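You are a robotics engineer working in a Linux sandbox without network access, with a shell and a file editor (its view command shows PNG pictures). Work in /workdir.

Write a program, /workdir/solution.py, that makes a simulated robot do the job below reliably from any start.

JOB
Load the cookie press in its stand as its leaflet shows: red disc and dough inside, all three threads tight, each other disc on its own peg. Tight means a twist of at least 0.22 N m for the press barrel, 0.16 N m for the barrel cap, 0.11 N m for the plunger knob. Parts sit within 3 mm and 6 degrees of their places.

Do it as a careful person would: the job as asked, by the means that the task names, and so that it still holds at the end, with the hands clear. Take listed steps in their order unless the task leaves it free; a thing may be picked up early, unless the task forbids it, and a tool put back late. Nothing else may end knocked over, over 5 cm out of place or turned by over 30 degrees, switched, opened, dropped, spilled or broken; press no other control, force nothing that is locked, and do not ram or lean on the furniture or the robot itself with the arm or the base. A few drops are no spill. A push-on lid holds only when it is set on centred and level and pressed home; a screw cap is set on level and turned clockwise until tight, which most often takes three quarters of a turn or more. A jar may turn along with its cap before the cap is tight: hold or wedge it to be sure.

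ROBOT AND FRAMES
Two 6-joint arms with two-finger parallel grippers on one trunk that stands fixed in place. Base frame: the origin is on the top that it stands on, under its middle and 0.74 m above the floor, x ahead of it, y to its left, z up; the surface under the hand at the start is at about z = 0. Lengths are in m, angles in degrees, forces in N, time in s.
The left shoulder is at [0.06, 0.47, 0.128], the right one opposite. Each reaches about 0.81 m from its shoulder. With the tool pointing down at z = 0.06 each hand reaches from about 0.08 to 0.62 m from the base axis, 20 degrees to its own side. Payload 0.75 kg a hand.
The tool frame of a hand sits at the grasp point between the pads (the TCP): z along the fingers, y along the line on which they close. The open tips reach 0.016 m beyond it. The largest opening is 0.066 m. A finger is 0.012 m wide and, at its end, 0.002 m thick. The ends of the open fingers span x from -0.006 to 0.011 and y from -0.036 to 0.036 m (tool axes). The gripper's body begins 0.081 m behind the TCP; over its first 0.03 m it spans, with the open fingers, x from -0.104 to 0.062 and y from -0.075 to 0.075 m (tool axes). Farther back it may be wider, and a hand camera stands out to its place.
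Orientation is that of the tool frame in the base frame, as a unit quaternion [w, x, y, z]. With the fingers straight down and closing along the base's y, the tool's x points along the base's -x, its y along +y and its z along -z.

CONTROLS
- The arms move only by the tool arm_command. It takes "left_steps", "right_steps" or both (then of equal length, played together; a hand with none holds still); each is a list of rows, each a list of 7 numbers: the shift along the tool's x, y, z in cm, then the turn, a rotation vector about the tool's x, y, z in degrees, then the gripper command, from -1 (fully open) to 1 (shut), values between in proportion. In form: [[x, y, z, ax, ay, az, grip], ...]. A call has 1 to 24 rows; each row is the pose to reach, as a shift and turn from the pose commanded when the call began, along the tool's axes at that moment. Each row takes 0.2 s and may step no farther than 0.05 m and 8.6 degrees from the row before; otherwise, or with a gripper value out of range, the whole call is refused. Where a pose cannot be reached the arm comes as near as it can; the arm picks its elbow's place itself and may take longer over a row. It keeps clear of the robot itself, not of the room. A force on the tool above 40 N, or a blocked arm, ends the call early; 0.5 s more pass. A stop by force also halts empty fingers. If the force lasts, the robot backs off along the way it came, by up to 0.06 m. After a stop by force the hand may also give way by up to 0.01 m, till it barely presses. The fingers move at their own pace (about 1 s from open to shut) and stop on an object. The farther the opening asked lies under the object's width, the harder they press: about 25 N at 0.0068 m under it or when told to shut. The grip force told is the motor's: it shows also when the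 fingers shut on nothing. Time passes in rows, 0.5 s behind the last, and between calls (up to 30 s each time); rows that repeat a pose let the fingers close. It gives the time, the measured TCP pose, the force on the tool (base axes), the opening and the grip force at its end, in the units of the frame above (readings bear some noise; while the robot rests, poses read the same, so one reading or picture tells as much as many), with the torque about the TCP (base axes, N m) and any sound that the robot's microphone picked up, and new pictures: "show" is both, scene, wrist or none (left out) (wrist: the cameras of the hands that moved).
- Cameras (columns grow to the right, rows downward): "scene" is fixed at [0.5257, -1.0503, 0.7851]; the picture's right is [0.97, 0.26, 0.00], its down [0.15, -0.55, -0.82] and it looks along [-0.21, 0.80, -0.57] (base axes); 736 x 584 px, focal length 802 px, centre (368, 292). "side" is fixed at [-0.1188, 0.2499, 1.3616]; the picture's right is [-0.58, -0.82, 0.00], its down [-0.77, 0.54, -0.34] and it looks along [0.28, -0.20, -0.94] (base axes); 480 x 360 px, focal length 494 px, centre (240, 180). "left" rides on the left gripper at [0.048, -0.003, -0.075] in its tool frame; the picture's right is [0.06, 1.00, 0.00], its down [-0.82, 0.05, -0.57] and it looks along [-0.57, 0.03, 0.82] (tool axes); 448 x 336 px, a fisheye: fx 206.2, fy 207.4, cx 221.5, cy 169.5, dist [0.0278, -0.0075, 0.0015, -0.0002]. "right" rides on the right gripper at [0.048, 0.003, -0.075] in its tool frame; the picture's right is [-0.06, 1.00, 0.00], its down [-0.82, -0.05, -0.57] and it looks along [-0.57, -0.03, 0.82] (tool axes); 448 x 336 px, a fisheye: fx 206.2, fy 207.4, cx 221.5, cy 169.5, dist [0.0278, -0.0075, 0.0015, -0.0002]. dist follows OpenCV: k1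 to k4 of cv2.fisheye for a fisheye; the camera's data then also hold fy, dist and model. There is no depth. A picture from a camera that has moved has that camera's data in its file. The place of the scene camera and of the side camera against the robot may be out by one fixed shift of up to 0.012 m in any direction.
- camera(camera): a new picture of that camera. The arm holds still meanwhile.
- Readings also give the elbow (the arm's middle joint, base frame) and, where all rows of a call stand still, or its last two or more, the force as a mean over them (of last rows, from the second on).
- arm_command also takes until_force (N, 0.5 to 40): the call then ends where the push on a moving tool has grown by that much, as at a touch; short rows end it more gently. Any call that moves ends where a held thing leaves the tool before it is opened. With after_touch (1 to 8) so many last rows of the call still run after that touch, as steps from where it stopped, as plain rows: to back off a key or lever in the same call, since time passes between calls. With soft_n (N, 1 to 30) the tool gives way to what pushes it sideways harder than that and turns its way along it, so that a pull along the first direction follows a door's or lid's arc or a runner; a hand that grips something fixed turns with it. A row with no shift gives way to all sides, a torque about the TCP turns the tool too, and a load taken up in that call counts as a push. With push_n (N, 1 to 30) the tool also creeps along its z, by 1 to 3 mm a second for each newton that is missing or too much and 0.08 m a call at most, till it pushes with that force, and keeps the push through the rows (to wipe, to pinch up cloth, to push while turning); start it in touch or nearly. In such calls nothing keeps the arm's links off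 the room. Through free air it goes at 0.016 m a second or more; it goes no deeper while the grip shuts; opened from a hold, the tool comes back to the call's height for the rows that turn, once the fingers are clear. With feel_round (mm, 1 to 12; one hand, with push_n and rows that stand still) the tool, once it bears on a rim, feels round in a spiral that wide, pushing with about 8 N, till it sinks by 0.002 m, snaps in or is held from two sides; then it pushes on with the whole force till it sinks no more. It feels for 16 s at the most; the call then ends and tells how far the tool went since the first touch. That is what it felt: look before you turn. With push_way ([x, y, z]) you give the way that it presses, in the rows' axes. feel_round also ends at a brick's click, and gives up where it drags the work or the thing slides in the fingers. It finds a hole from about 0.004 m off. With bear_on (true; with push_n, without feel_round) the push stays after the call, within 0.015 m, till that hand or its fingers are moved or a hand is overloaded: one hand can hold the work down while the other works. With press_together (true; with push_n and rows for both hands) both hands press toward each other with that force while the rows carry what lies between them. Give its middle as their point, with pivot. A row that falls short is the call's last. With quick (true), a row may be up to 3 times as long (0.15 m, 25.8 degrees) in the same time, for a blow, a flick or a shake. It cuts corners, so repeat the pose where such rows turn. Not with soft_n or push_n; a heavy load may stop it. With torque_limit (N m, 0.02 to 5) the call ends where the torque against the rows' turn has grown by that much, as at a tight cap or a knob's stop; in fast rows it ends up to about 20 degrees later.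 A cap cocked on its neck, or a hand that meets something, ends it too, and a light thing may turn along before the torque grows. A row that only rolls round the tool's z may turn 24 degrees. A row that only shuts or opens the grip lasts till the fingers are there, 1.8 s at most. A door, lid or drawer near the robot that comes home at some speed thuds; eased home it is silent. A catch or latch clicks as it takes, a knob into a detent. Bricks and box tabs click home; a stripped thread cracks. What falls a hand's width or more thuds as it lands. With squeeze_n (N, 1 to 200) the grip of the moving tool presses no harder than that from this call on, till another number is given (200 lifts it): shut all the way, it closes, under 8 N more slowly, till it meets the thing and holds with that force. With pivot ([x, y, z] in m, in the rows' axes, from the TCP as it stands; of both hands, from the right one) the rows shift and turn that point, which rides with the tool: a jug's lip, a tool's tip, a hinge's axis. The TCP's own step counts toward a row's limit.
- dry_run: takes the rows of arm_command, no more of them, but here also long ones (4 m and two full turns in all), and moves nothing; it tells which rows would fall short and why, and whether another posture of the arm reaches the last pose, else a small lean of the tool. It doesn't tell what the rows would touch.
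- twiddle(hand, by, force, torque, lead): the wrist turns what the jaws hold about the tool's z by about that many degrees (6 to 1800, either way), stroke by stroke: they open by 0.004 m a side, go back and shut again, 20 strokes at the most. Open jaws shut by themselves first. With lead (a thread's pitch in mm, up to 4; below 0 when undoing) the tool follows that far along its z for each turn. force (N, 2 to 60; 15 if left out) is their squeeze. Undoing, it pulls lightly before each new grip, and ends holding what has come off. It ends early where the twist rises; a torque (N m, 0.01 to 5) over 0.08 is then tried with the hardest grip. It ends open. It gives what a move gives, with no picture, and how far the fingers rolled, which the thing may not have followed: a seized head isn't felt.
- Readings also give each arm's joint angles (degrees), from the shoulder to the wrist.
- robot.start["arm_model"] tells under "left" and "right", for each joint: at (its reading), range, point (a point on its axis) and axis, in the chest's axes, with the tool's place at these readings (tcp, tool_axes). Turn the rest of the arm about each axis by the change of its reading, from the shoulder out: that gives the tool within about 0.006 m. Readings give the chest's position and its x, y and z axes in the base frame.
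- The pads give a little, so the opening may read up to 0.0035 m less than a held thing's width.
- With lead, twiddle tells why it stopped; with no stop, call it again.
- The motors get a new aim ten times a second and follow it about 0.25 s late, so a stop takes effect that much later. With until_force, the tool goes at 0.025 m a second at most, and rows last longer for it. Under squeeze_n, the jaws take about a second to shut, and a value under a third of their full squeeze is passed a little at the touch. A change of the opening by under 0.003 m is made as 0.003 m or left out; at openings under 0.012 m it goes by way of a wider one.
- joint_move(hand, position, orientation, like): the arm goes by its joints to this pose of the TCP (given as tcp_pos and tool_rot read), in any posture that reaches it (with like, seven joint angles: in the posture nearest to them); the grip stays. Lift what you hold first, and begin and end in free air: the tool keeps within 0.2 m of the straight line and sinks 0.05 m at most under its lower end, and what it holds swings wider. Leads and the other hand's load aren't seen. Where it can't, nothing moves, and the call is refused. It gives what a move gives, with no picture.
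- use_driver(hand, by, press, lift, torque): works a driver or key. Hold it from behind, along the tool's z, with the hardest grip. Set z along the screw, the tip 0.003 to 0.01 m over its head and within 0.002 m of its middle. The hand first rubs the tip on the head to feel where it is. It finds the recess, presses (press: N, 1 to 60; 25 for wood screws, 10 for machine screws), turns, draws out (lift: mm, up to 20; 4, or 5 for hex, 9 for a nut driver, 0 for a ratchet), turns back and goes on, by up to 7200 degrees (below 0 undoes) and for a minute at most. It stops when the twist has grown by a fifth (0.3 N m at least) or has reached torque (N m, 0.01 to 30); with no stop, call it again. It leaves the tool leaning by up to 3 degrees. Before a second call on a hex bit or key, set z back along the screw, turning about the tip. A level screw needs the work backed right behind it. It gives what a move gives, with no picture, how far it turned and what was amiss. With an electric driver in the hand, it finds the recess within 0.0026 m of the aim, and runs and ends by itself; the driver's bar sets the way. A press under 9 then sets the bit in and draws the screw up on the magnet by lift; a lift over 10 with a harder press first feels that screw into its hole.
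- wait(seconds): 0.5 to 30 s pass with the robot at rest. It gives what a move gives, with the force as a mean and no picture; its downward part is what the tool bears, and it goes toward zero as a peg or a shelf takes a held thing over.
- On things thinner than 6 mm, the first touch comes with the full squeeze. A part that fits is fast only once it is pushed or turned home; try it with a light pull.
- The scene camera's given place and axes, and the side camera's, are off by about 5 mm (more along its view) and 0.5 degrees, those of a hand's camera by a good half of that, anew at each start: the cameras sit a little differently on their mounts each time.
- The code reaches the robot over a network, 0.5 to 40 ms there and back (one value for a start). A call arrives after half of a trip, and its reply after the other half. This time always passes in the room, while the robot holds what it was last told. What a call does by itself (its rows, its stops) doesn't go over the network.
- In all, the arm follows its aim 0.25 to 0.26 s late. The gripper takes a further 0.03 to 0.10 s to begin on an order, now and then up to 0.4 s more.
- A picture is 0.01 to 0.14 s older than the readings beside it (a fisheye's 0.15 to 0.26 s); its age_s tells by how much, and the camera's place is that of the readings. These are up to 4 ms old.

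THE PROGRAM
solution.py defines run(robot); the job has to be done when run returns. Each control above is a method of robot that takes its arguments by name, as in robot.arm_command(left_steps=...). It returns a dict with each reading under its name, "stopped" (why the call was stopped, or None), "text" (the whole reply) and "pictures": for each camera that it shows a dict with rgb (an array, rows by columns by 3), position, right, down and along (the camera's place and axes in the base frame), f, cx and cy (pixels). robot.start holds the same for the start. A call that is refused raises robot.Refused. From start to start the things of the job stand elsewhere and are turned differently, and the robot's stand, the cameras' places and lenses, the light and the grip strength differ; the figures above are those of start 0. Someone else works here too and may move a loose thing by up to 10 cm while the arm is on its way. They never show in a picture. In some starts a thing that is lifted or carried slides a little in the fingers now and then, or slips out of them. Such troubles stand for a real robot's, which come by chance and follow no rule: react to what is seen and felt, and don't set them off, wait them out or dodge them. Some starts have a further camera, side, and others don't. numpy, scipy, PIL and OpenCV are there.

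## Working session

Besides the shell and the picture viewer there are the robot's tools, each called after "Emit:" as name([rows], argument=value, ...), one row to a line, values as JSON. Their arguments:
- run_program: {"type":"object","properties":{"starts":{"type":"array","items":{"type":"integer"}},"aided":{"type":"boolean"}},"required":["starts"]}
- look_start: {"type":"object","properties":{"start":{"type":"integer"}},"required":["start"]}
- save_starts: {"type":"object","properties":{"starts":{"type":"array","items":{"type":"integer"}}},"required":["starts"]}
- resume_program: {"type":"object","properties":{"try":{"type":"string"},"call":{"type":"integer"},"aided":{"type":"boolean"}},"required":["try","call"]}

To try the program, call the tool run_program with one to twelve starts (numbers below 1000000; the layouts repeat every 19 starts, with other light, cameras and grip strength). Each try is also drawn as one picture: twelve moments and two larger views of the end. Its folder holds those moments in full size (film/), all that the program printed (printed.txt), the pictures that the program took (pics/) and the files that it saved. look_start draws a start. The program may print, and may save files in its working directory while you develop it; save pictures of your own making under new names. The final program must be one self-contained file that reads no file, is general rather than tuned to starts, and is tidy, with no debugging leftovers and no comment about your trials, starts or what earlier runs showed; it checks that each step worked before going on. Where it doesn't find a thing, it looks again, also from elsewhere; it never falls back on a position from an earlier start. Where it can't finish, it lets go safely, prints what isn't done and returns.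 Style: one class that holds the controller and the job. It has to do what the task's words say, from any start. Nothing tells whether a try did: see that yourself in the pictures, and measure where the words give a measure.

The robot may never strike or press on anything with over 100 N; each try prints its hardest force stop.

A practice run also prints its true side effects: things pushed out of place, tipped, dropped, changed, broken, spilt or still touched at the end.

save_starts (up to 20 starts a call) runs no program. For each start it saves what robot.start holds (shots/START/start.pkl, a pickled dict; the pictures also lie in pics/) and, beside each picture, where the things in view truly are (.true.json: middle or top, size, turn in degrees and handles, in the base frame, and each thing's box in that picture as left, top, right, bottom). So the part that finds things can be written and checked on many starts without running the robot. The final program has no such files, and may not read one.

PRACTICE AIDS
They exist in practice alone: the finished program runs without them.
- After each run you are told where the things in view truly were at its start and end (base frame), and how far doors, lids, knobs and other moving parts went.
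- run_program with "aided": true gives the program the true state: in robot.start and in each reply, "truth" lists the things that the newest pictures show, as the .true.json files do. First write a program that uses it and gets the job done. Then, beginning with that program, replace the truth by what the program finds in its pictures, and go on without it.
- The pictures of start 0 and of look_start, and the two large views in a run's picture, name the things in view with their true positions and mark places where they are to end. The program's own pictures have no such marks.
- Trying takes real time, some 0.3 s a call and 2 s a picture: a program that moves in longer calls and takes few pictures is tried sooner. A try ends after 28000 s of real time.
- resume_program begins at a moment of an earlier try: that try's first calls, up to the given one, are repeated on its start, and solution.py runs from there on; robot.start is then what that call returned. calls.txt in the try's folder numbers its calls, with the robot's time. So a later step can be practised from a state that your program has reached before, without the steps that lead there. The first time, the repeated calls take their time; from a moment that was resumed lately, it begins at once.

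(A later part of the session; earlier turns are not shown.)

```bash
cd /workdir && cat src/d_see.py src/d_see2.py
```

```text
    # ------------------------------------------------------------ seeing

    def look(self, arm):
        """A picture from a hand's camera, taken at rest."""
        self.note(self.robot.wait(seconds=0.5))
        picture = self.robot.camera(camera=arm.name)["pictures"][arm.name]
        axes = Rotation.from_matrix(np.c_[picture["right"], picture["down"], picture["along"]]).as_matrix()
        view = SimpleNamespace(
            arm=arm, read=arm.read, rgb=picture["rgb"], margin=3 if arm.calibrated else 9,
            seat=inverse(self.forward(arm, arm.read)) @ pose(picture["position"], axes),
            focal=np.array([picture["f"], picture["fy"]]), centre=np.array([picture["cx"], picture["cy"]]),
            lens=np.r_[picture["dist"][::-1], 1.0])
        view.pose = self.camera_pose(view, arm.offsets, arm.mount)
        view.tool = self.tool(arm)
        view.free = open_pixels(view, view.tool, arm.gap)
        view.rgb = balanced(view.rgb, view.free)
        arm.view = view
        return view

    def camera_pose(self, view, offsets, mount):
        return self.forward(view.arm, view.read + offsets) @ view.seat @ nudge(mount)

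    def viewpoint(self, arm, target, axes, distance, sight=(-0.27, 0, 0.96)):
        """A clear posture with these tool axes that has a point along `sight` from the camera, or None."""
        q = self.solve(arm, pose(target - axes @ (CAMERA + distance * np.array(sight)), axes))
        return q if q is not None and abs(q[4]) > 15 * DEG and self.clearance(arm, [q])[0] > 0.025 else None

    def overlook(self, arm, target, distances, pitches=(0, 15, 30, 45, -20), yaw=None):
        """A picture of a point, taken past the fingers and past what they hold."""
        yaw = self.bearing(arm, target) if yaw is None else yaw
        sights = [(-0.1, 0.56, 0.82), (-0.1, -0.56, 0.82)] if arm.held else [(-0.27, 0, 0.96)]
        for aside, pitch, distance, sight in product((0, 30, -30, 60, -60), pitches, distances, sights):
            q = self.viewpoint(arm, target, pointing(yaw + aside * DEG, pitch * DEG), distance, sight)
            if q is not None:
                self.travel(arm, q)
                arm.view = self.without(self.look(arm), [arm.held] if arm.held else [])
                return arm.view
        raise Trouble(f"the {arm.name} camera has no view of {target.round(2)}")

    def without(self, view, names):
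        for name in names:
            view = hide(view, apply(self.places[name], hull_points(name)))
        return view

    def bearing(self, arm, point):
        return heading(point[:2] - arm.shoulder[:2])

    def sight_stand(self, view, guess=None):
        """The stand's pose as one picture shows it, or None."""
        if guess is None:
            guess = stand_guess(view)
            guesses, reaches = [guess, guess @ on_table(0, 0, np.pi)], (14, 10, 6, 4, 2.5, 2.5)
        else:
            guesses, reaches = [guess], (10, 6, 4, 2.5, 2.5)
        fits = [fit([view], stand_shape, each, [0.02] * 3 + [0.08] * 3, reaches) for each in guesses]
        best = best_supported(fits)
        return best if best.support > 85 and best.share > 0.72 else None

    def adjust(self, sightings):
        """Fit joint offsets, camera mounts and the stand's place to its sightings; returns how far each is off."""
        stand = self.stand
        spread = np.r_[np.tile(np.r_[np.array([1, 1, 1.5, 3, 3, 3]) * DEG, 0.002, 0.002, 0.003, [0.4 * DEG] * 3], 2), 1, 1, 1]

        def errors(x):
            frame = on_table(*x[24:26]) @ stand @ on_table(0, 0, x[26])
            rows = []
            for view, seen, weight in sightings:
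                own = x[:12] if view.arm is self.arms[0] else x[12:24]
                measured = self.camera_pose(view, own[:6], own[6:]) @ seen
                error = weight @ np.r_[frame[:3, 3] - measured[:3, 3], as_nudge(frame @ inverse(measured))[3:]]
                rows.append(error / (1 + error @ error / 30) ** 0.25)
            return np.r_[np.concatenate(rows), x / spread]

        start = np.r_[np.concatenate([np.r_[arm.offsets, arm.mount] for arm in self.arms]), 0, 0, 0]
        result = least_squares(errors, start, x_scale=np.minimum(spread, 0.01), max_nfev=12)
        for arm, own in zip(self.arms, result.x[:24].reshape(2, 12)):
            arm.offsets, arm.mount = own[:6], own[6:]
        self.stand = on_table(*result.x[24:26]) @ stand @ on_table(0, 0, result.x[26])
        return np.array([length((self.camera_pose(view, view.arm.offsets, view.arm.mount) @ seen - self.stand)[:2, 3])
                         for view, seen, _ in sightings])

    def record(self, view, sighting):
        """What `adjust` needs of a sighting: the stand in the camera's frame and the weight of that."""
        floor = np.diag([0.00015] * 3 + [0.05 * DEG] * 3) ** 2
        spread = np.linalg.inv(sighting.information + np.eye(6)) + floor
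        return view, inverse(view.pose) @ sighting.pose, np.linalg.cholesky(np.linalg.inv(spread)).T

    def find_stand(self, arm):
        """Look over the table from one place after another till the stand shows whole."""
        targets = [np.array([x, y * arm.side, 0]) for x, y in ((0.27, 0), (0.25, 0.12), (0.35, 0), (0.17, 0), (0.3, -0.1), (0.3, 0.25))]
        if self.stand is not None:
            targets.insert(0, self.stand[:3, 3])
        for target in targets:
            for _ in range(2):
                postures = [self.viewpoint(arm, target, pointing(self.bearing(arm, target), pitch * DEG), distance)
                            for pitch in (0, 10, 20, 30) for distance in (0.3, 0.26, 0.34)]
                postures = [q for q in postures if q is not None]
                if not postures:
                    break
                self.travel(arm, postures[0])
                view = self.look(arm)
                sighting = self.sight_stand(view)
                if sighting:
                    return view, sighting
                target = stand_guess(view)[:3, 3]
        raise Trouble("the stand is not to be seen")

    def show_stand(self, arm, sightings):
        """Show a hand's camera the stand from many sides; False if the stand has moved meanwhile."""
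        for spin, pitch, lean in ((0, 10, 25), (60, 30, 10), (115, 5, 0), (60, 0, -15), (0, 40, 0), (0, -8, 0),
                                  (-60, 0, 15), (-115, 5, 0), (-60, 30, -10), (0, 10, -25)):
            target = apply(self.stand, STAND_TOP * UP)
            postures = [self.viewpoint(arm, target, turn_z(self.bearing(arm, target)) @ turn((lean * DEG, 0, 0))
                                       @ pointing(0, (pitch + more) * DEG) @ turn_z(spin * DEG), distance)
                        for more in (0, 8, 16, 24) for distance in (0.23, 0.26, 0.3)]
            postures = [q for q in postures if q is not None]
            if postures:
                self.travel(arm, postures[0])
                view = self.look(arm)
                sighting = self.sight_stand(view, self.stand) or self.sight_stand(view)
                if sighting:
                    sightings.append(self.record(view, sighting))
                    if self.adjust(sightings).max() > 0.012:
                        return False
        return sum(view.arm is arm for view, _, _ in sightings) > 5

    def calibrate(self):
        """Learn how the readings are off. The first arm also looks last, to be sure that the stand kept still."""
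        for _ in range(5):
            sightings = []
            for turn_number, arm in enumerate(self.arms + self.arms[:1]):
                self.park(self.other(arm))
                view, sighting = self.find_stand(arm)
                if not sightings:
                    self.stand = on_table(*sighting.pose[:2, 3], heading(sighting.pose[:, 0]))
                sightings.append(self.record(view, sighting))
                misfits = self.adjust(sightings)
                if turn_number == 2 and misfits[-1] < 0.002 and np.sort(misfits)[-3] < 0.002:
                    return
                if turn_number == 2 or not self.show_stand(arm, sightings):
                    break
                arm.calibrated = True
        raise Trouble("the arms could not be calibrated")

    # ------------------------------------------------------------ finding and measuring things

    def survey(self, shift=0.0):
        """Look over the whole table, note the leaflet and the loose parts that rest as usual, and return the pictures."""
        views = []
        for arm in self.arms:
            self.park(self.other(arm))
            for x, y in ((0.56, 0), (0.5, 0.1), (0.5, 0.3), (0.3, 0.3), (0.3, 0.1), (0.1, 0.1), (0.1, 0.28)):
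                with suppress(Trouble):
                    target = np.array([x + shift, (y + shift) * arm.side, 0])
                    views.append(self.overlook(arm, target, (0.32, 0.36), (0, 10, 20, 30, 40, 50, -20, -30)))
        if self.leaflet is None:
            guesses = likely_poses(views, leaflet_shape, pose(), np.arange(-14, 15, 2) * DEG, LEAFLET_AREA, 0.004)
            fits = [fit(views, leaflet_shape, guess, (0.01, 0.02, 1e-4, 1e-4, 1e-4, 0.05)) for _, guess in guesses]
            self.leaflet = best_supported(fits).pose
        views = [self.table_only(view) for view in views]
        if self.clutter is None:
            self.clutter = clutter(views)
        for name in PARTS:
            if name not in [*self.placed, *self.lost]:
                merit, place = max(candidates(views, name), key=lambda each: each[0], default=(0, None))
                if merit > 0.65:
                    self.note_place(name, place, views)
        discs = [frame[:2, 3] for name, frame in self.places.items() if name in DISCS and self.on_tray(frame)]
        if len(discs) > 1:
            self.rails = np.linalg.svd(discs - np.mean(discs, axis=0))[2][0]
        return views

    def table_only(self, view):
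        """The same view without the leaflet's drawings and the parts that are in their places."""
        across, up = np.meshgrid(np.linspace(-1, 1, 9), np.linspace(0, 1, 7))
        sheet = np.stack([up * LEAFLET_DEPTH, across * LEAFLET_HALF_WIDTH, up * LEAFLET_HEIGHT], axis=-1).reshape(-1, 3)
        return self.without(hide(view, apply(self.leaflet, sheet)), self.placed)

    def note_place(self, name, place, views):
        """The barrel's ends look alike: its foot is where the red disc is, or else nearest to where it was."""
        if name == "barrel" and name in self.tight:
            place = max(place, place @ end_for_end(name), key=lambda end: max(tint(view, "red", end, 0.015) for view in views))
        elif name == "barrel" and place[:3, 2] @ self.places.get(name, place)[:3, 2] < 0:
            place = place @ end_for_end(name)
        self.places[name] = place
        self.lost.discard(name)

    def inspect(self, name, guess):
        """Look closely and from three sides at where a part may be, and note how it lies; False if it isn't there."""
        centre, views = middle(name, guess), []
        arm = min(self.arms, key=lambda each: length(each.shoulder - centre))
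        distances = max(0.17, 0.11 + PARTS[name].height) + np.array([0, 0.03, 0.07, 0.11])
        self.park(self.other(arm))
        for aside in (-75, 0, 75):
            with suppress(Trouble):
                views.append(self.overlook(arm, centre, distances, (15, 0, 30, 45), self.bearing(arm, centre) + aside * DEG))
        place, share = closest_match(views, name, guess) if views else (None, 0)
        if found := share > 0.58:
            self.note_place(name, place, views)
        return found

    def pick_out(self, views, name, bounds=TABLE):
        """Inspect the likeliest places at which pictures show a part, whichever way up; False if it is at none."""
        guesses, tried = candidates(views, name, bounds, fallen=True), []
        others = [middle(other, frame)[:2] for other, frame in self.places.items() if other != name]
        guesses += [(merit, pose(point)) for merit, point in newcomers(views, self.clutter)
                    if all(length(point[:2] - each) > 0.04 for each in others)]
        guesses += [(0.6, self.places[name])] if name in self.places else []
        for merit, place in sorted(guesses, key=lambda each: -each[0]):
            centre = middle(name, place)[:2]
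            if merit > 0.5 and len(tried) < 5 and all(length(centre - each) > 0.03 for each in tried):
                tried.append(centre)
                if self.inspect(name, place):
                    return True
        return False

    def take_stock(self):
        views = self.survey()
        for name in PARTS:
            if name not in self.places:
                self.pick_out(views, name)

    def search(self, arm, name):
        """Find a part that isn't where it was: first near there, then all over the table."""
        self.lost.add(name)
        with suppress(Trouble, KeyError):
            centre = middle(name, self.places[name]) * (1, 1, 0)
            views = [self.overlook(arm, centre, (0.3, 0.26, 0.34), yaw=self.bearing(arm, centre) + aside * DEG) for aside in (60, -60)]
            if self.pick_out([self.table_only(view) for view in views], name, centre[:2] + [[-0.16], [0.16]]):
                return
        if not any(self.pick_out(self.survey(shift), name) for shift in (0.0, 0.05, -0.05)):
            raise Trouble(f"the {name} part is not to be seen")

    def fit_part(self, view, name, doubt):
        frame = self.places[name]
        return best_supported(fit([view], loose_shape(name, frame), frame, doubt, reaches)
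                              for reaches in ((5, 2.5, 2.5), (14, 8, 4, 2.5, 2.5)))

    def sight(self, view, name, doubt):
        """A part's pose as a picture shows it, or None if it isn't near its place."""
        seen = self.fit_part(view, name, doubt)
        return seen.pose if shows(name, seen) else None

    def sight_held(self, arm):
        """Measure how the held part sits between the pads, where it may have slid or turned."""
        view = self.look(arm)
        shape = held_dough_shape(arm.grasp[1, :3], arm.gap) if arm.held == "dough" else loose_shape(arm.held, self.places[arm.held])
        pads, grasp = view.tool @ pose(PAD), pose(-PAD) @ arm.grasp
        fits = [fit([view], shape, pads @ grasp, GRIPPED, (6, 3, 2.5), pads)]
        if fits[0].share < 0.85:
            slides = 0.005 * np.array([(0, 0, 0), (1, 0, 0), (-1, 0, 0), (0, 0, 1), (0, 0, -1), (0, 0, 2)])
            fits += [fit([view], shape, pads @ pose(slide, turn_y(angle * DEG)) @ grasp, GRIPPED, (8, 4, 2.5), pads)
                     for slide, angle in product(slides, (0, -12, 12, -24, 24))]
        changes = [as_nudge(inverse(pads) @ each.pose @ inverse(grasp)) for each in fits]
        best = fits[np.argmax([each.share - 8 * length(x[:3]) - 0.25 * length(x[3:]) for each, x in zip(fits, changes)])]
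        if shows(arm.held, best):
            arm.grasp, self.places[arm.held] = inverse(view.tool) @ best.pose, best.pose

    def sight_rod(self, arm):
        """Measure the plunger's rod across the line of sight of the last picture, and return its place."""
        view, frame = self.without(arm.view, [arm.held]), self.places["plunger"]
        pivot = on_table(*frame[:2, 3], heading(frame[:3, 3] - view.pose[:3, 3]))
        seen = fit([view], rod_shape, frame, (1e-4, 0.003, 1e-4, 1e-4, 1e-4, 1e-4), (9, 5, 2.5, 2.5), pivot)
        if seen.support > 3:
            self.places["plunger"] = seen.pose
        return self.places["plunger"][:3, 3].copy()

    def fit_stand(self, view):
        view, level = self.without(view, self.placed), on_table(*self.stand[:2, 3], heading(self.stand[:, 0]))
        return best_supported(fit([view], stand_shape, level, STANDING, reaches) for reaches in ((3, 2.5, 2.5), (8, 4, 2.5, 2.5)))

    def stand_has_moved(self, arm):
        """Whether the last picture, taken past a held part, shows that the stand isn't at its place."""
        seen = self.fit_stand(self.without(arm.view, [arm.held]))
        return seen.visible > 20 and (seen.share < 0.4 or length((seen.pose - self.stand)[:2, 3]) > 0.008)

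    def track_stand(self, view):
        """Update the place of the stand and of all that is on it; False if it isn't near its place."""
        seen = self.fit_stand(view)
        if seen.share < 0.65 or seen.support < 15:
            return False
        self.move_stand(seen.pose)
        return True

    def move_stand(self, frame):
        stand = on_table(*frame[:2, 3], heading(frame[:, 0]), frame[2, 3])
        for name in self.placed:
            self.places[name] = stand @ inverse(self.stand) @ self.places[name]
        self.stand = stand

    def search_stand(self, arm):
        """Look from farther off for a stand that has been moved, with all that is on it."""
        before = self.stand
        for shift in 0.08 * np.array([(0, 0, 0), (1, 0, 0), (-1, 0, 0), (0, 1, 0), (0, -1, 0)]):
            with suppress(Trouble):
                view = self.overlook(arm, before[:3, 3] + shift, (0.33, 0.3, 0.27), (0, 10, 20, 30, 40))
                guess, best, found = stand_guess(view), 0.65, before
                for each in (guess, guess @ on_table(0, 0, np.pi)):
                    self.move_stand(each)
                    seen = self.fit_stand(view)
                    merit = seen.share + 0.05 * each[:3, 0] @ before[:3, 0]
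                    if seen.support > 35 and merit > best:
                        best, found = merit, seen.pose
                self.move_stand(found)
                if found is not before:
                    return
        raise Trouble("the stand is not to be seen")

    def view_stand(self, arm, point, pitches, yaw=None):
        """A close picture of a point of the stand's frame, wherever the stand may have got to."""
        for distance in (0.17, 0.2, 0.23):
            view = self.overlook(arm, apply(self.stand, point), distance + np.array([0, 0.03, 0.07, 0.11]), pitches, yaw)
            if self.track_stand(view):
                return view
            self.search_stand(arm)
        raise Trouble("the stand does not keep its place")

    def sight_placed(self, view, name):
        """Measure a part that is in the stand, and return the middle of its top."""
        seen = self.sight(view, name, SEATED)
        if seen is None:
            raise Trouble(f"the {name} part is not in its place")
        self.places[name][:2, 3] = apply(seen, PARTS[name].height * UP)[:2]
        return self.places[name][:2, 3].copy()

    def is_seated(self, arm, name):
        """Look whether a part sits in its place, in doubt from a second side. If it lies near it instead, that is noted."""
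        part = PARTS[name]
        seat = THREADS[name].seat if name in self.tight else part.seat
        point = np.array([*PEGS.get(name, (WELL_X, 0)), seat + part.height / 2])
        for aside in (0, 50 * DEG * arm.side):
            view = self.view_stand(arm, point, (30, 15, 45, 0), self.bearing(arm, apply(self.stand, point)) + aside)
            self.places[name] = self.home(name, seat)
            if self.shows_seated(view, name):
                return True
        return False

    def shows_seated(self, view, name):
        """The red disc may still hang aslant: the barrel's rim presses it down, or else cannot reach its own seat."""
        frame = self.places[name]
        if name == "red":
            return tint(view, "red", shifted(frame, PARTS[name].height * UP), 0.019) > 0.5
        if name == "dough":
            return tint(view, "red", frame, 0.019) < 0.16 and tint(view, "wood", shifted(frame, PARTS[name].height * UP), 0.01) > 0.15
        upright, cocked = (self.fit_part(view, name, doubt) for doubt in (UPRIGHT, COCKED))
        if name == "barrel":
            cocked = best_supported([cocked, *leaning_barrels(view, frame)])
        seen = upright if upright.support > 0.85 * cocked.support else cocked
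        if not shows(name, seen):
            return False
        error = (seen.pose - frame)[:3, 3]
        play = 0.0035 if name in ("ring", "barrel") else 0.006
        lowest = -0.0025 if name == "barrel" and name not in self.tight else -0.0045
        highest = 0.0025 if name in self.tight else 0.0045
        if length(error[:2]) < play and lowest < error[2] < highest and tilt(seen.pose) < 5 * DEG:
            return True
        self.places[name] = seen.pose
        return False
```

```bash
cd /workdir && cat src/e_hands.py src/e_hands2.py
```

```text
    # ------------------------------------------------------------ choosing grasps

    def stance(self, arm, frame, grasp, rise, ignore, gap=OPENING):
        """The best tool pose for holding a part at `frame`, with a free way up by `rise`, and its cost.

        On the drainer, fingers that close along its rails would land on them.
        """
        rails = self.rails * (abs(frame[2, 3] - DRAINER_TOP) < 0.003)
        best = SimpleNamespace(cost=np.inf)
        for spin in np.arange(0, 360, 15) * DEG:
            tool = frame @ on_table(0, 0, spin) @ inverse(grasp)
            path = [self.solve(arm, shifted(tool, z * UP)) for z in (0, rise / 2, rise)]
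            if abs(tool[2, 1]) > 0.2 or any(q is None for q in path):
                continue
            q = np.array(path)
            cost = (0.8 * np.abs(q[:, 3]).max() + 0.25 * np.abs(q[:, 5]).max() + 6 * max(abs(rails @ tool[:2, 1]) - 0.55, 0)
                    + 6 * max(25 * DEG - np.abs(q[:, 4]).min(), 0) + 2 * max(30 * DEG - q[:, 2].min(), 0))
            if cost < best.cost and np.ptp(q, axis=0).max() < 50 * DEG:
                room = self.clearance(arm, path, ignore, gap, landing=True).min()
                cost += 150 * max(0.015 - room, 0) if room > 0.001 else np.inf
                if cost < best.cost:
                    best = SimpleNamespace(cost=cost, tool=tool, spin=spin, q=path[0], room=room)
        return best

    def home(self, name, z):
        """A part's upright pose over its place, with its foot at the height `z`."""
        receiver = PARTS[name].receiver
        if receiver == "stand":
            return self.stand @ on_table(*PEGS.get(name, (WELL_X, 0)), z=z)
        return on_table(*self.places[receiver][:2, 3], z=z + self.stand[2, 3])

    @staticmethod
    def clear_height(name):
        """The height at which a part's foot is well clear of all that it goes into or over."""
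        return PARTS["knob" if name == "cap" else name].rim + 0.025

    def touching(self, name, frame):
        """What a hand need not keep clear of while it holds a part at `frame`: the part, and in its place what bears it."""
        at_home = length((frame - self.home(name, 0))[:2, 3]) < 0.02
        return [name] if not at_home else [name, name + " peg"] if name in PEGS else [name, *self.placed]

    def home_stance(self, arm, name, grasp, ignore=()):
        part = PARTS[name]
        frame, rise = self.home(name, part.release), self.clear_height(name) - part.release
        return self.stance(arm, frame, grasp, rise, [*self.touching(name, frame), *ignore], part.opening)

    def choose_grasp(self, name, frame, homeward=True):
        """The arm and grasp that best take a part from `frame` and, if `homeward`, bring it to its place."""
        part = PARTS[name]
        leans = {"barrel": (75, 65, -75), "knob": (30, 20, 40)}.get(name, (0, 15, 30, 45, -20, 58))
        if is_tipped(name, frame):
            leans = (45, -45, 58, 30, 75, 135, -135, 122, -122, 148)
        either_end = not self.barrel_end_known if name == "barrel" else name == "dough" and is_tipped(name, frame)
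        frames = [frame, frame @ end_for_end(name)] if either_end else [frame]
        ignore = ["arm", *self.touching(name, frame)]
        best = SimpleNamespace(cost=np.inf)
        for arm, (rank, lean), frame in product(self.arms, enumerate(leans), frames):
            grasp = grasp_frame(part.grip, lean * DEG)
            pick = self.stance(arm, frame, grasp, self.headroom(name, frame) + 0.035, ignore)
            cost = 0.4 * rank + pick.cost
            if cost < best.cost and homeward:
                cost += self.home_stance(arm, name, grasp, ["arm"]).cost
            if cost < best.cost:
                best = SimpleNamespace(cost=cost, arm=arm, grasp=grasp, frame=frame, tool=pick.tool)
        return best

    @staticmethod
    def on_tray(frame):
        return 0.002 < frame[2, 3] < 0.016 and tilt(frame) < 45 * DEG

    def on_stand(self, frame):
        return (np.abs(apply(inverse(self.stand), frame[:3, 3])[:2]) < STAND_HALF).all()

    @staticmethod
    def headroom(name, frame):
        """How far over its grasp the fingertips are clear of a part."""
        return top(name, frame) - apply(frame, PARTS[name].grip * UP)[2] + 0.012

    # ------------------------------------------------------------ taking and putting

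    def retarget(self, view, name, tool):
        """A grasp's tool pose, moved to where a picture shows the part; None if it doesn't show it."""
        seen = self.sight(view, name, NEAR)
        if seen is None:
            return None
        tool, self.places[name] = seen @ inverse(self.places[name]) @ tool, seen
        return tool

    def close_in(self, arm, name, tool, low):
        """Come down to `low` over a grasp, following the part by eye. Returns the grasp's tool pose, or None.

        A level hand doesn't see what is under it, so it looks at an upright barrel beforehand.
        """
        heights = low + 0.035, low
        if name == "barrel" and tilt(self.places[name]) < 45 * DEG:
            view = self.overlook(arm, middle(name, self.places[name]), (0.17, 0.2, 0.24), (30, 15, 45, 0))
            if (tool := self.retarget(view, name, tool)) is None:
                return None
            heights = ()
        self.travel(arm, self.solve(arm, shifted(tool, (low + 0.035) * UP)))
        for height in heights:
            for _ in range(4):
                self.settle(arm, shifted(tool, height * UP), 0.0015)
                before, tool = tool, self.retarget(self.look(arm), name, tool)
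                if tool is None:
                    return None
                if length((tool - before)[:3, 3]) < 0.004:
                    break
        return tool

    def vacate(self, name):
        """Note what a part leaves behind: a tray, or bare table."""
        frame = self.places[name]
        if self.on_tray(frame):
            self.trays.append(frame[:3, 3])
        elif not self.on_stand(frame):
            self.clutter[length((table_grid(CLUTTER_CELL, 0) - middle(name, frame))[..., :2]) < self.extent(name) + 0.025] = 0

    def take(self, name):
        """Pick a part up, if possible in a grasp that can bring it to its place. Returns the arm.

        One that has fallen over is first set on its foot again, a quarter turn at a time.
        """
        for _ in range(6):
            plan = self.choose_grasp(name, self.places[name], homeward=not is_tipped(name, self.places[name]))
            if np.isinf(plan.cost):
                plan = self.choose_grasp(name, self.places[name], homeward=False)
            if np.isinf(plan.cost):
                raise Trouble(f"no hand can get at the {name} part")
            arm, self.places[name] = plan.arm, plan.frame
            self.vacate(name)
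            low = self.headroom(name, plan.frame)
            self.park(self.other(arm))
            self.set_fingers(arm, OPENING)
            tool = self.close_in(arm, name, plan.tool, low)
            if tool is not None and self.grasp(arm, name, tool, low):
                if not is_tipped(name, plan.frame):
                    return arm
                self.sight_held(arm)
                self.set_down(arm)
            elif self.on_stand(plan.frame):
                self.lose(name)
                break
            self.search(arm, name)
        raise Trouble(f"the {name} part could not be picked up")

    def grasp(self, arm, name, tool, low):
        """Go down round a part, shut the fingers and lift; False if they don't hold it."""
        part = PARTS[name]
        self.settle(arm, shifted(tool, low * UP))
        if self.sink(arm, tool) < 0.004:
            self.set_fingers(arm, 0, DOUGH_SQUEEZE if name == "dough" else 200)
            if abs(arm.gap - part.width + 0.001) < 0.004:
                arm.held, arm.grasp, arm.taken = name, inverse(self.tool(arm)) @ self.places[name], tool
                arm.grasp[1, 3] -= apply(arm.grasp, part.grip * UP)[1]
            else:
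                self.set_fingers(arm, OPENING)
        self.glide(arm, shifted(tool, (low + 0.035) * UP), 0.01, free=False)
        return arm.held is not None

    def release(self, arm):
        """Let go and rise. Fingers that cannot open are wedged in something, and close a little so as not to lift it."""
        name, arm.held = arm.held, None
        self.set_fingers(arm, PARTS[name].opening)
        if arm.gap < PARTS[name].opening - 0.005:
            self.set_fingers(arm, arm.gap - 0.004, DOUGH_SQUEEZE)
        self.lift(arm, self.headroom(name, self.places[name]) + (0.045 if name == "cap" else 0.015))

    def free_spots(self, name):
        """Points of the table with room for a part, the nearest to the well first."""
        spots = table_grid(0.03, 0, np.array([[0.1, -0.3], [0.52, 0.4]])).reshape(-1, 3)
        rooms = [length(np.maximum(np.abs(apply(inverse(self.stand), spots)[:, :2]) - STAND_HALF, 0)),
                 -apply(inverse(self.leaflet), spots)[:, 0], length(spots) - 0.06]
        rooms += [length((spots - arm.shoulder)[:, :2]) - 0.12 for arm in self.arms]
        trays = self.trays + [frame[:3, 3] for frame in self.places.values() if self.on_tray(frame)]
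        rooms += [length((spots - tray)[:, :2]) - 0.06 for tray in trays]
        rooms += [length((spots - middle(other, frame))[:, :2]) - self.extent(other)
                  for other, frame in self.places.items() if other != name]
        spots = spots[np.min(rooms, axis=0) > self.extent(name) + 0.025]
        return spots[np.argsort(length(spots - self.home("ring", 0)[:3, 3]))]

    @staticmethod
    def extent(name):
        part = PARTS[name]
        return np.hypot(part.radius, part.height / 2) if name == "barrel" else part.radius

    def landing(self, arm, name, rest):
        """The tool's pose for setting a part down as at `rest`, best where a hand can bring it on to its place; or None."""
        yaws = np.arange(0, 360, 45) * DEG if tilt(rest) > 45 * DEG else (0,)
        best, tool = np.inf, None
        for rank, spot in enumerate(self.free_spots(name)[::2]):
            for yaw in yaws:
                frame = on_table(*spot[:2], yaw) @ rest
                stance = self.stance(arm, frame, arm.grasp, self.headroom(name, rest) + 0.035, [name, "arm"])
                if stance.cost < best:
                    cost = stance.cost + min(self.choose_grasp(name, frame, not is_tipped(name, frame)).cost, 50)
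                    if cost < best:
                        best, tool = cost, stance.tool
            if best < 2 + 0.3 * rank:
                break
        return tool

    def set_down(self, arm):
        """Put the held part on a free spot of the table, or else where it was: the barrel on its side, all else on its foot.

        If the grasp doesn't allow that, it is put down a quarter turn from there.
        """
        name, arm.held = arm.held, None
        tools = (self.landing(arm, name, resting(name, angle * DEG)) for angle in ((90, 0) if name == "barrel" else (0, 90)))
        tool = next((each for each in tools if each is not None), arm.taken)
        arm.held, place = name, tool @ arm.grasp
        self.travel(arm, self.solve(arm, shifted(tool, (self.headroom(name, place) + 0.035) * UP)))
        self.settle(arm, shifted(tool, 0.01 * UP), 0.003)
        self.sink(arm, shifted(tool, -0.001 * UP), 0.003)
        self.release(arm)
        self.places[name] = place

    def lift(self, arm, rise):
        q = self.joints(arm)
        path = self.straight(arm, q, shifted(self.tool(arm), rise * UP), 0.01)
        self.follow(arm, path or [self.raised(arm, q, z) for z in np.linspace(0, rise, 6)[1:]], free=False)

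    def carrying(self, arm, frame, yaw):
        """The tool's pose that has the held part upright at `frame`, with the hand's heading `yaw`."""
        tool = pose(frame[:3, 3]) @ inverse(arm.grasp)
        return about(frame[:3, 3], (yaw + np.pi / 2 - heading(tool[:3, 1])) * UP) @ tool

    def ease(self, arm, tool, depth):
        """Enter a close fit edge first: dip one edge past the rim, slide till it bears, and come upright.

        `tool` has the held part upright with its foot at the rim. The barrel goes in with its far edge first.
        """
        name, foot = arm.held, apply(tool, arm.grasp[:3, 3])
        (lean, back, dip), outward = EASING[name], -1 if name == "cap" else 1
        keys = [(lean, -back, 0.004), (lean, -back, -0.7 * dip), (lean, 0.0015, -dip),
                (0, 0.0015, -min(dip, depth)), (0, 0.0005, -depth)]
        keys = np.vstack([keys[:1]] + [np.linspace(a, b, 5)[1:] for a, b in zip(keys, keys[1:])])
        options = []
        for share, way in product((1, 0.65), np.cross(tool[:3, 1], UP) * [[1], [-1]]):
            poses = [shifted(about(foot + PARTS[name].radius * way, share * angle * np.cross(UP, way)) @ tool,
                             outward * slide * way + z * UP) for angle, slide, z in keys]
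            path = [self.solve(arm, each, self.joints(arm), bend=0.5 * LEAST_BEND) for each in poses]
            if all(q is not None for q in path):
                room = self.clearance(arm, path[8:9], [name, *self.placed], landing=True)[0]
                leading = way @ tool[:3, 2] if name == "barrel" else 0
                options.append((min(room, 0.02) + 0.01 * path[0][2] + 0.1 * (share + leading), poses, path))
        if not options:
            return self.sink(arm, shifted(tool, -depth * UP), 0.002)
        _, poses, path = max(options, key=lambda option: option[0])
        self.settle(arm, poses[0], 0.001, point=arm.grasp[:3, 3])
        self.follow(arm, path[1:], free=False)
        return self.sink(arm, poses[-1], 0.002)

    def sight_ring(self, arm):
        """Measure the ring past the held red disc in the last picture. Returns how far the disc is beside its axis."""
        with suppress(Trouble):
            self.sight_placed(self.without(arm.view, ["red"]), "ring")
        return length((self.places["red"] - self.places["ring"])[:2, 3])

    def centre_disc(self, arm, yaw):
        """Bring the red disc into the middle of the ring's mouth by eye; False if it stays aside.

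        The fingers don't fit into the ring beside it, so it has to sink the rest of the way without touching the rim.
        """
        self.sight_ring(arm)
        for attempt in range(6):
            tool = self.carrying(arm, self.home("red", PARTS["red"].rim - 0.002), yaw)
            self.settle(arm, shifted(tool, 0.006 * UP), 0.0005, point=arm.grasp[:3, 3])
            self.glide(arm, tool, 0.002, free=False)
            self.sight_held(arm)
            if self.sight_ring(arm) < 0.0008 + 0.0001 * attempt:
                return True
        return False

    def enter(self, arm, yaw, offset, rim, floor, wary):
        """Lower the held part from over `rim` toward `floor`. Returns the height at which its foot then shows.

        If `wary`, it first makes sure that the stand is still there.
        """
        name = arm.held
        self.settle(arm, self.carrying(arm, self.home(name, rim + 0.012), yaw), 0.004)
        self.sight_held(arm)
        if wary and self.stand_has_moved(arm):
            return np.inf
        if name == "red":
            return self.foot(name) if self.centre_disc(arm, yaw) else np.inf
        if name == "knob":
            self.sight_rod(arm)
        tool = shifted(self.carrying(arm, self.home(name, rim), yaw), offset)
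        if name in EASING and rim <= PARTS[name].rim:
            self.ease(arm, tool, rim - floor)
        else:
            self.settle(arm, shifted(tool, 0.005 * UP), point=arm.grasp[:3, 3])
            self.sink(arm, shifted(tool, (floor - rim) * UP), 0.002)
        self.sight_held(arm)
        return self.foot(name)

    def foot(self, name):
        """The height of a part's foot over the table under the stand."""
        return self.places[name][2, 3] - self.stand[2, 3]

    def barrel_has_caught(self, arm):
        """Only one end of the barrel is caught by the ring's thread; the other hand's camera sees how deep it is."""
        watcher = self.other(arm)
        view = self.view_stand(watcher, np.array([WELL_X, 0, 0.06]), (30, 15, 45, 0))
        self.park(watcher)
        past = hide(view, apply(shifted(self.places["barrel"], 0.012 * UP), hull_points("barrel")))
        aside = length(self.sight_placed(past, "ring") - self.places["barrel"][:2, 3])
        caught, sunk, rim = PARTS["barrel"].seat, THREADS["barrel"].seat, PARTS["barrel"].rim
        seen = best_supported(fit([view], part_shape("barrel"), self.home("barrel", z), (4e-4, 4e-4, 0.004, 0.03, 0.03, 1e-4), (2.5, 2.5))
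                              for z in (caught, sunk, rim))
        foot = seen.pose[2, 3] - self.stand[2, 3]
        if aside > 0.008 or foot > rim - 0.002 or not shows("barrel", seen):
            raise Trouble("the barrel is not in the ring")
        return foot > (caught + 2 * sunk) / 3

    def knob_has_caught(self, arm):
        """Raised and moved from side to side, a knob that has caught its thread takes the rod along."""
        tool, rod = self.tool(arm), []
        for aside in (0, 0.004, -0.004, 0):
            self.glide(arm, shifted(tool, 0.016 * UP + aside * tool[:3, 1]), 0.004, free=False)
            if aside:
                self.look(arm)
                rod.append(self.sight_rod(arm))
        caught = length(rod[0] - rod[1]) > 0.0012
        if caught:
            self.places["plunger"][:3, 3] = np.mean(rod, axis=0)
            self.sink(arm, tool, 0.004)
        return caught

    def insert(self, arm):
        """Bring the held part to its place and let it go."""
        name, yaw, stand = arm.held, None, None
        part = PARTS[name]
        floor = THREADS[name].seat - 0.003 if name == "barrel" else max(part.release - 0.001, part.rim - 0.012)
        step = 0.0012 if name == "knob" else 0.0015
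        # A tight barrel brings the ring along, which meets the well's edge that much later.
        late = part.seat - THREADS[name].seat if name in self.tight else 0
        for ahead, aside in ((0, 0), (0, 0), (1, 0), (-1, 0), (0, 1), (0, -1), (2, 0), (-2, 0), (1, 1), (-1, -1), (1, -1), (-1, 1)):
            if yaw is None:
                self.sight_held(arm)
                yaw = self.aim_at_home(arm)
                above = self.carrying(arm, self.home(name, self.clear_height(name)), yaw)
                self.travel(arm, self.solve(arm, above, bend=0.5 * LEAST_BEND))
            wary, stand = stand is None or length((self.stand - stand)[:2, 3]) > 0.005, self.stand
            offset = turn_z(yaw) @ (ahead, aside, 0) * step
            foot = self.enter(arm, yaw, offset, ROD_ENTRY, ROD_ENTRY - 0.016, wary) if name == "cap" else 0
            if foot < ROD_ENTRY - 0.012:
                foot = self.enter(arm, yaw, offset, part.rim - late, floor, wary)
            if foot < part.inside - late and (name != "knob" or self.knob_has_caught(arm)):
                break
            self.lift(arm, self.clear_height(name) - self.places[name][2, 3])
            if np.isinf(foot) or name != "knob":
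                yaw = None
        else:
            raise Trouble(f"the {name} part does not go into its place")
        if name == "barrel" and name not in self.tight:
            caught, self.barrel_end_known = self.barrel_has_caught(arm), True
            if not caught:
                self.lift(arm, 0.04)
                arm.grasp = arm.grasp @ end_for_end(name)
                raise Trouble("the barrel's thread did not catch, so its other end goes down")
        self.sink(arm, shifted(self.tool(arm), min(self.home(name, part.release)[2, 3] - self.places[name][2, 3], 0) * UP))
        self.release(arm)

    def aim_at_home(self, arm):
        """Measure what is to receive the held part, and return the heading that the hand is to have there."""
        name = arm.held
        part = PARTS[name]
        stance = self.home_stance(arm, name, arm.grasp)
        if not np.isinf(stance.cost):
            point = np.array([*PEGS.get(name, (WELL_X, 0)), min(part.rim, 0.12)])
            view = self.view_stand(arm, point, (0, 15, 30, 45), heading(stance.tool[:3, 1]) - np.pi / 2)
            if name == "knob":
                self.places["plunger"][:2, 3] = self.sight_placed(view, "cap")
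                self.sight_rod(arm)
            elif name == "barrel":
                # A ring that has left the well hangs on the barrel's thread, and goes back with it.
                self.places["ring"] = self.home("ring", PARTS["ring"].seat)
                if name not in self.tight:
                    with suppress(Trouble):
                        self.sight_placed(view, "ring")
            elif part.receiver != "stand":
                self.sight_placed(view, part.receiver)
            stance = self.home_stance(arm, name, arm.grasp)
        if np.isinf(stance.cost):
            raise Trouble(f"the {arm.name} hand cannot bring the {name} part to its place")
        return heading(stance.tool[:3, 1]) - np.pi / 2
```

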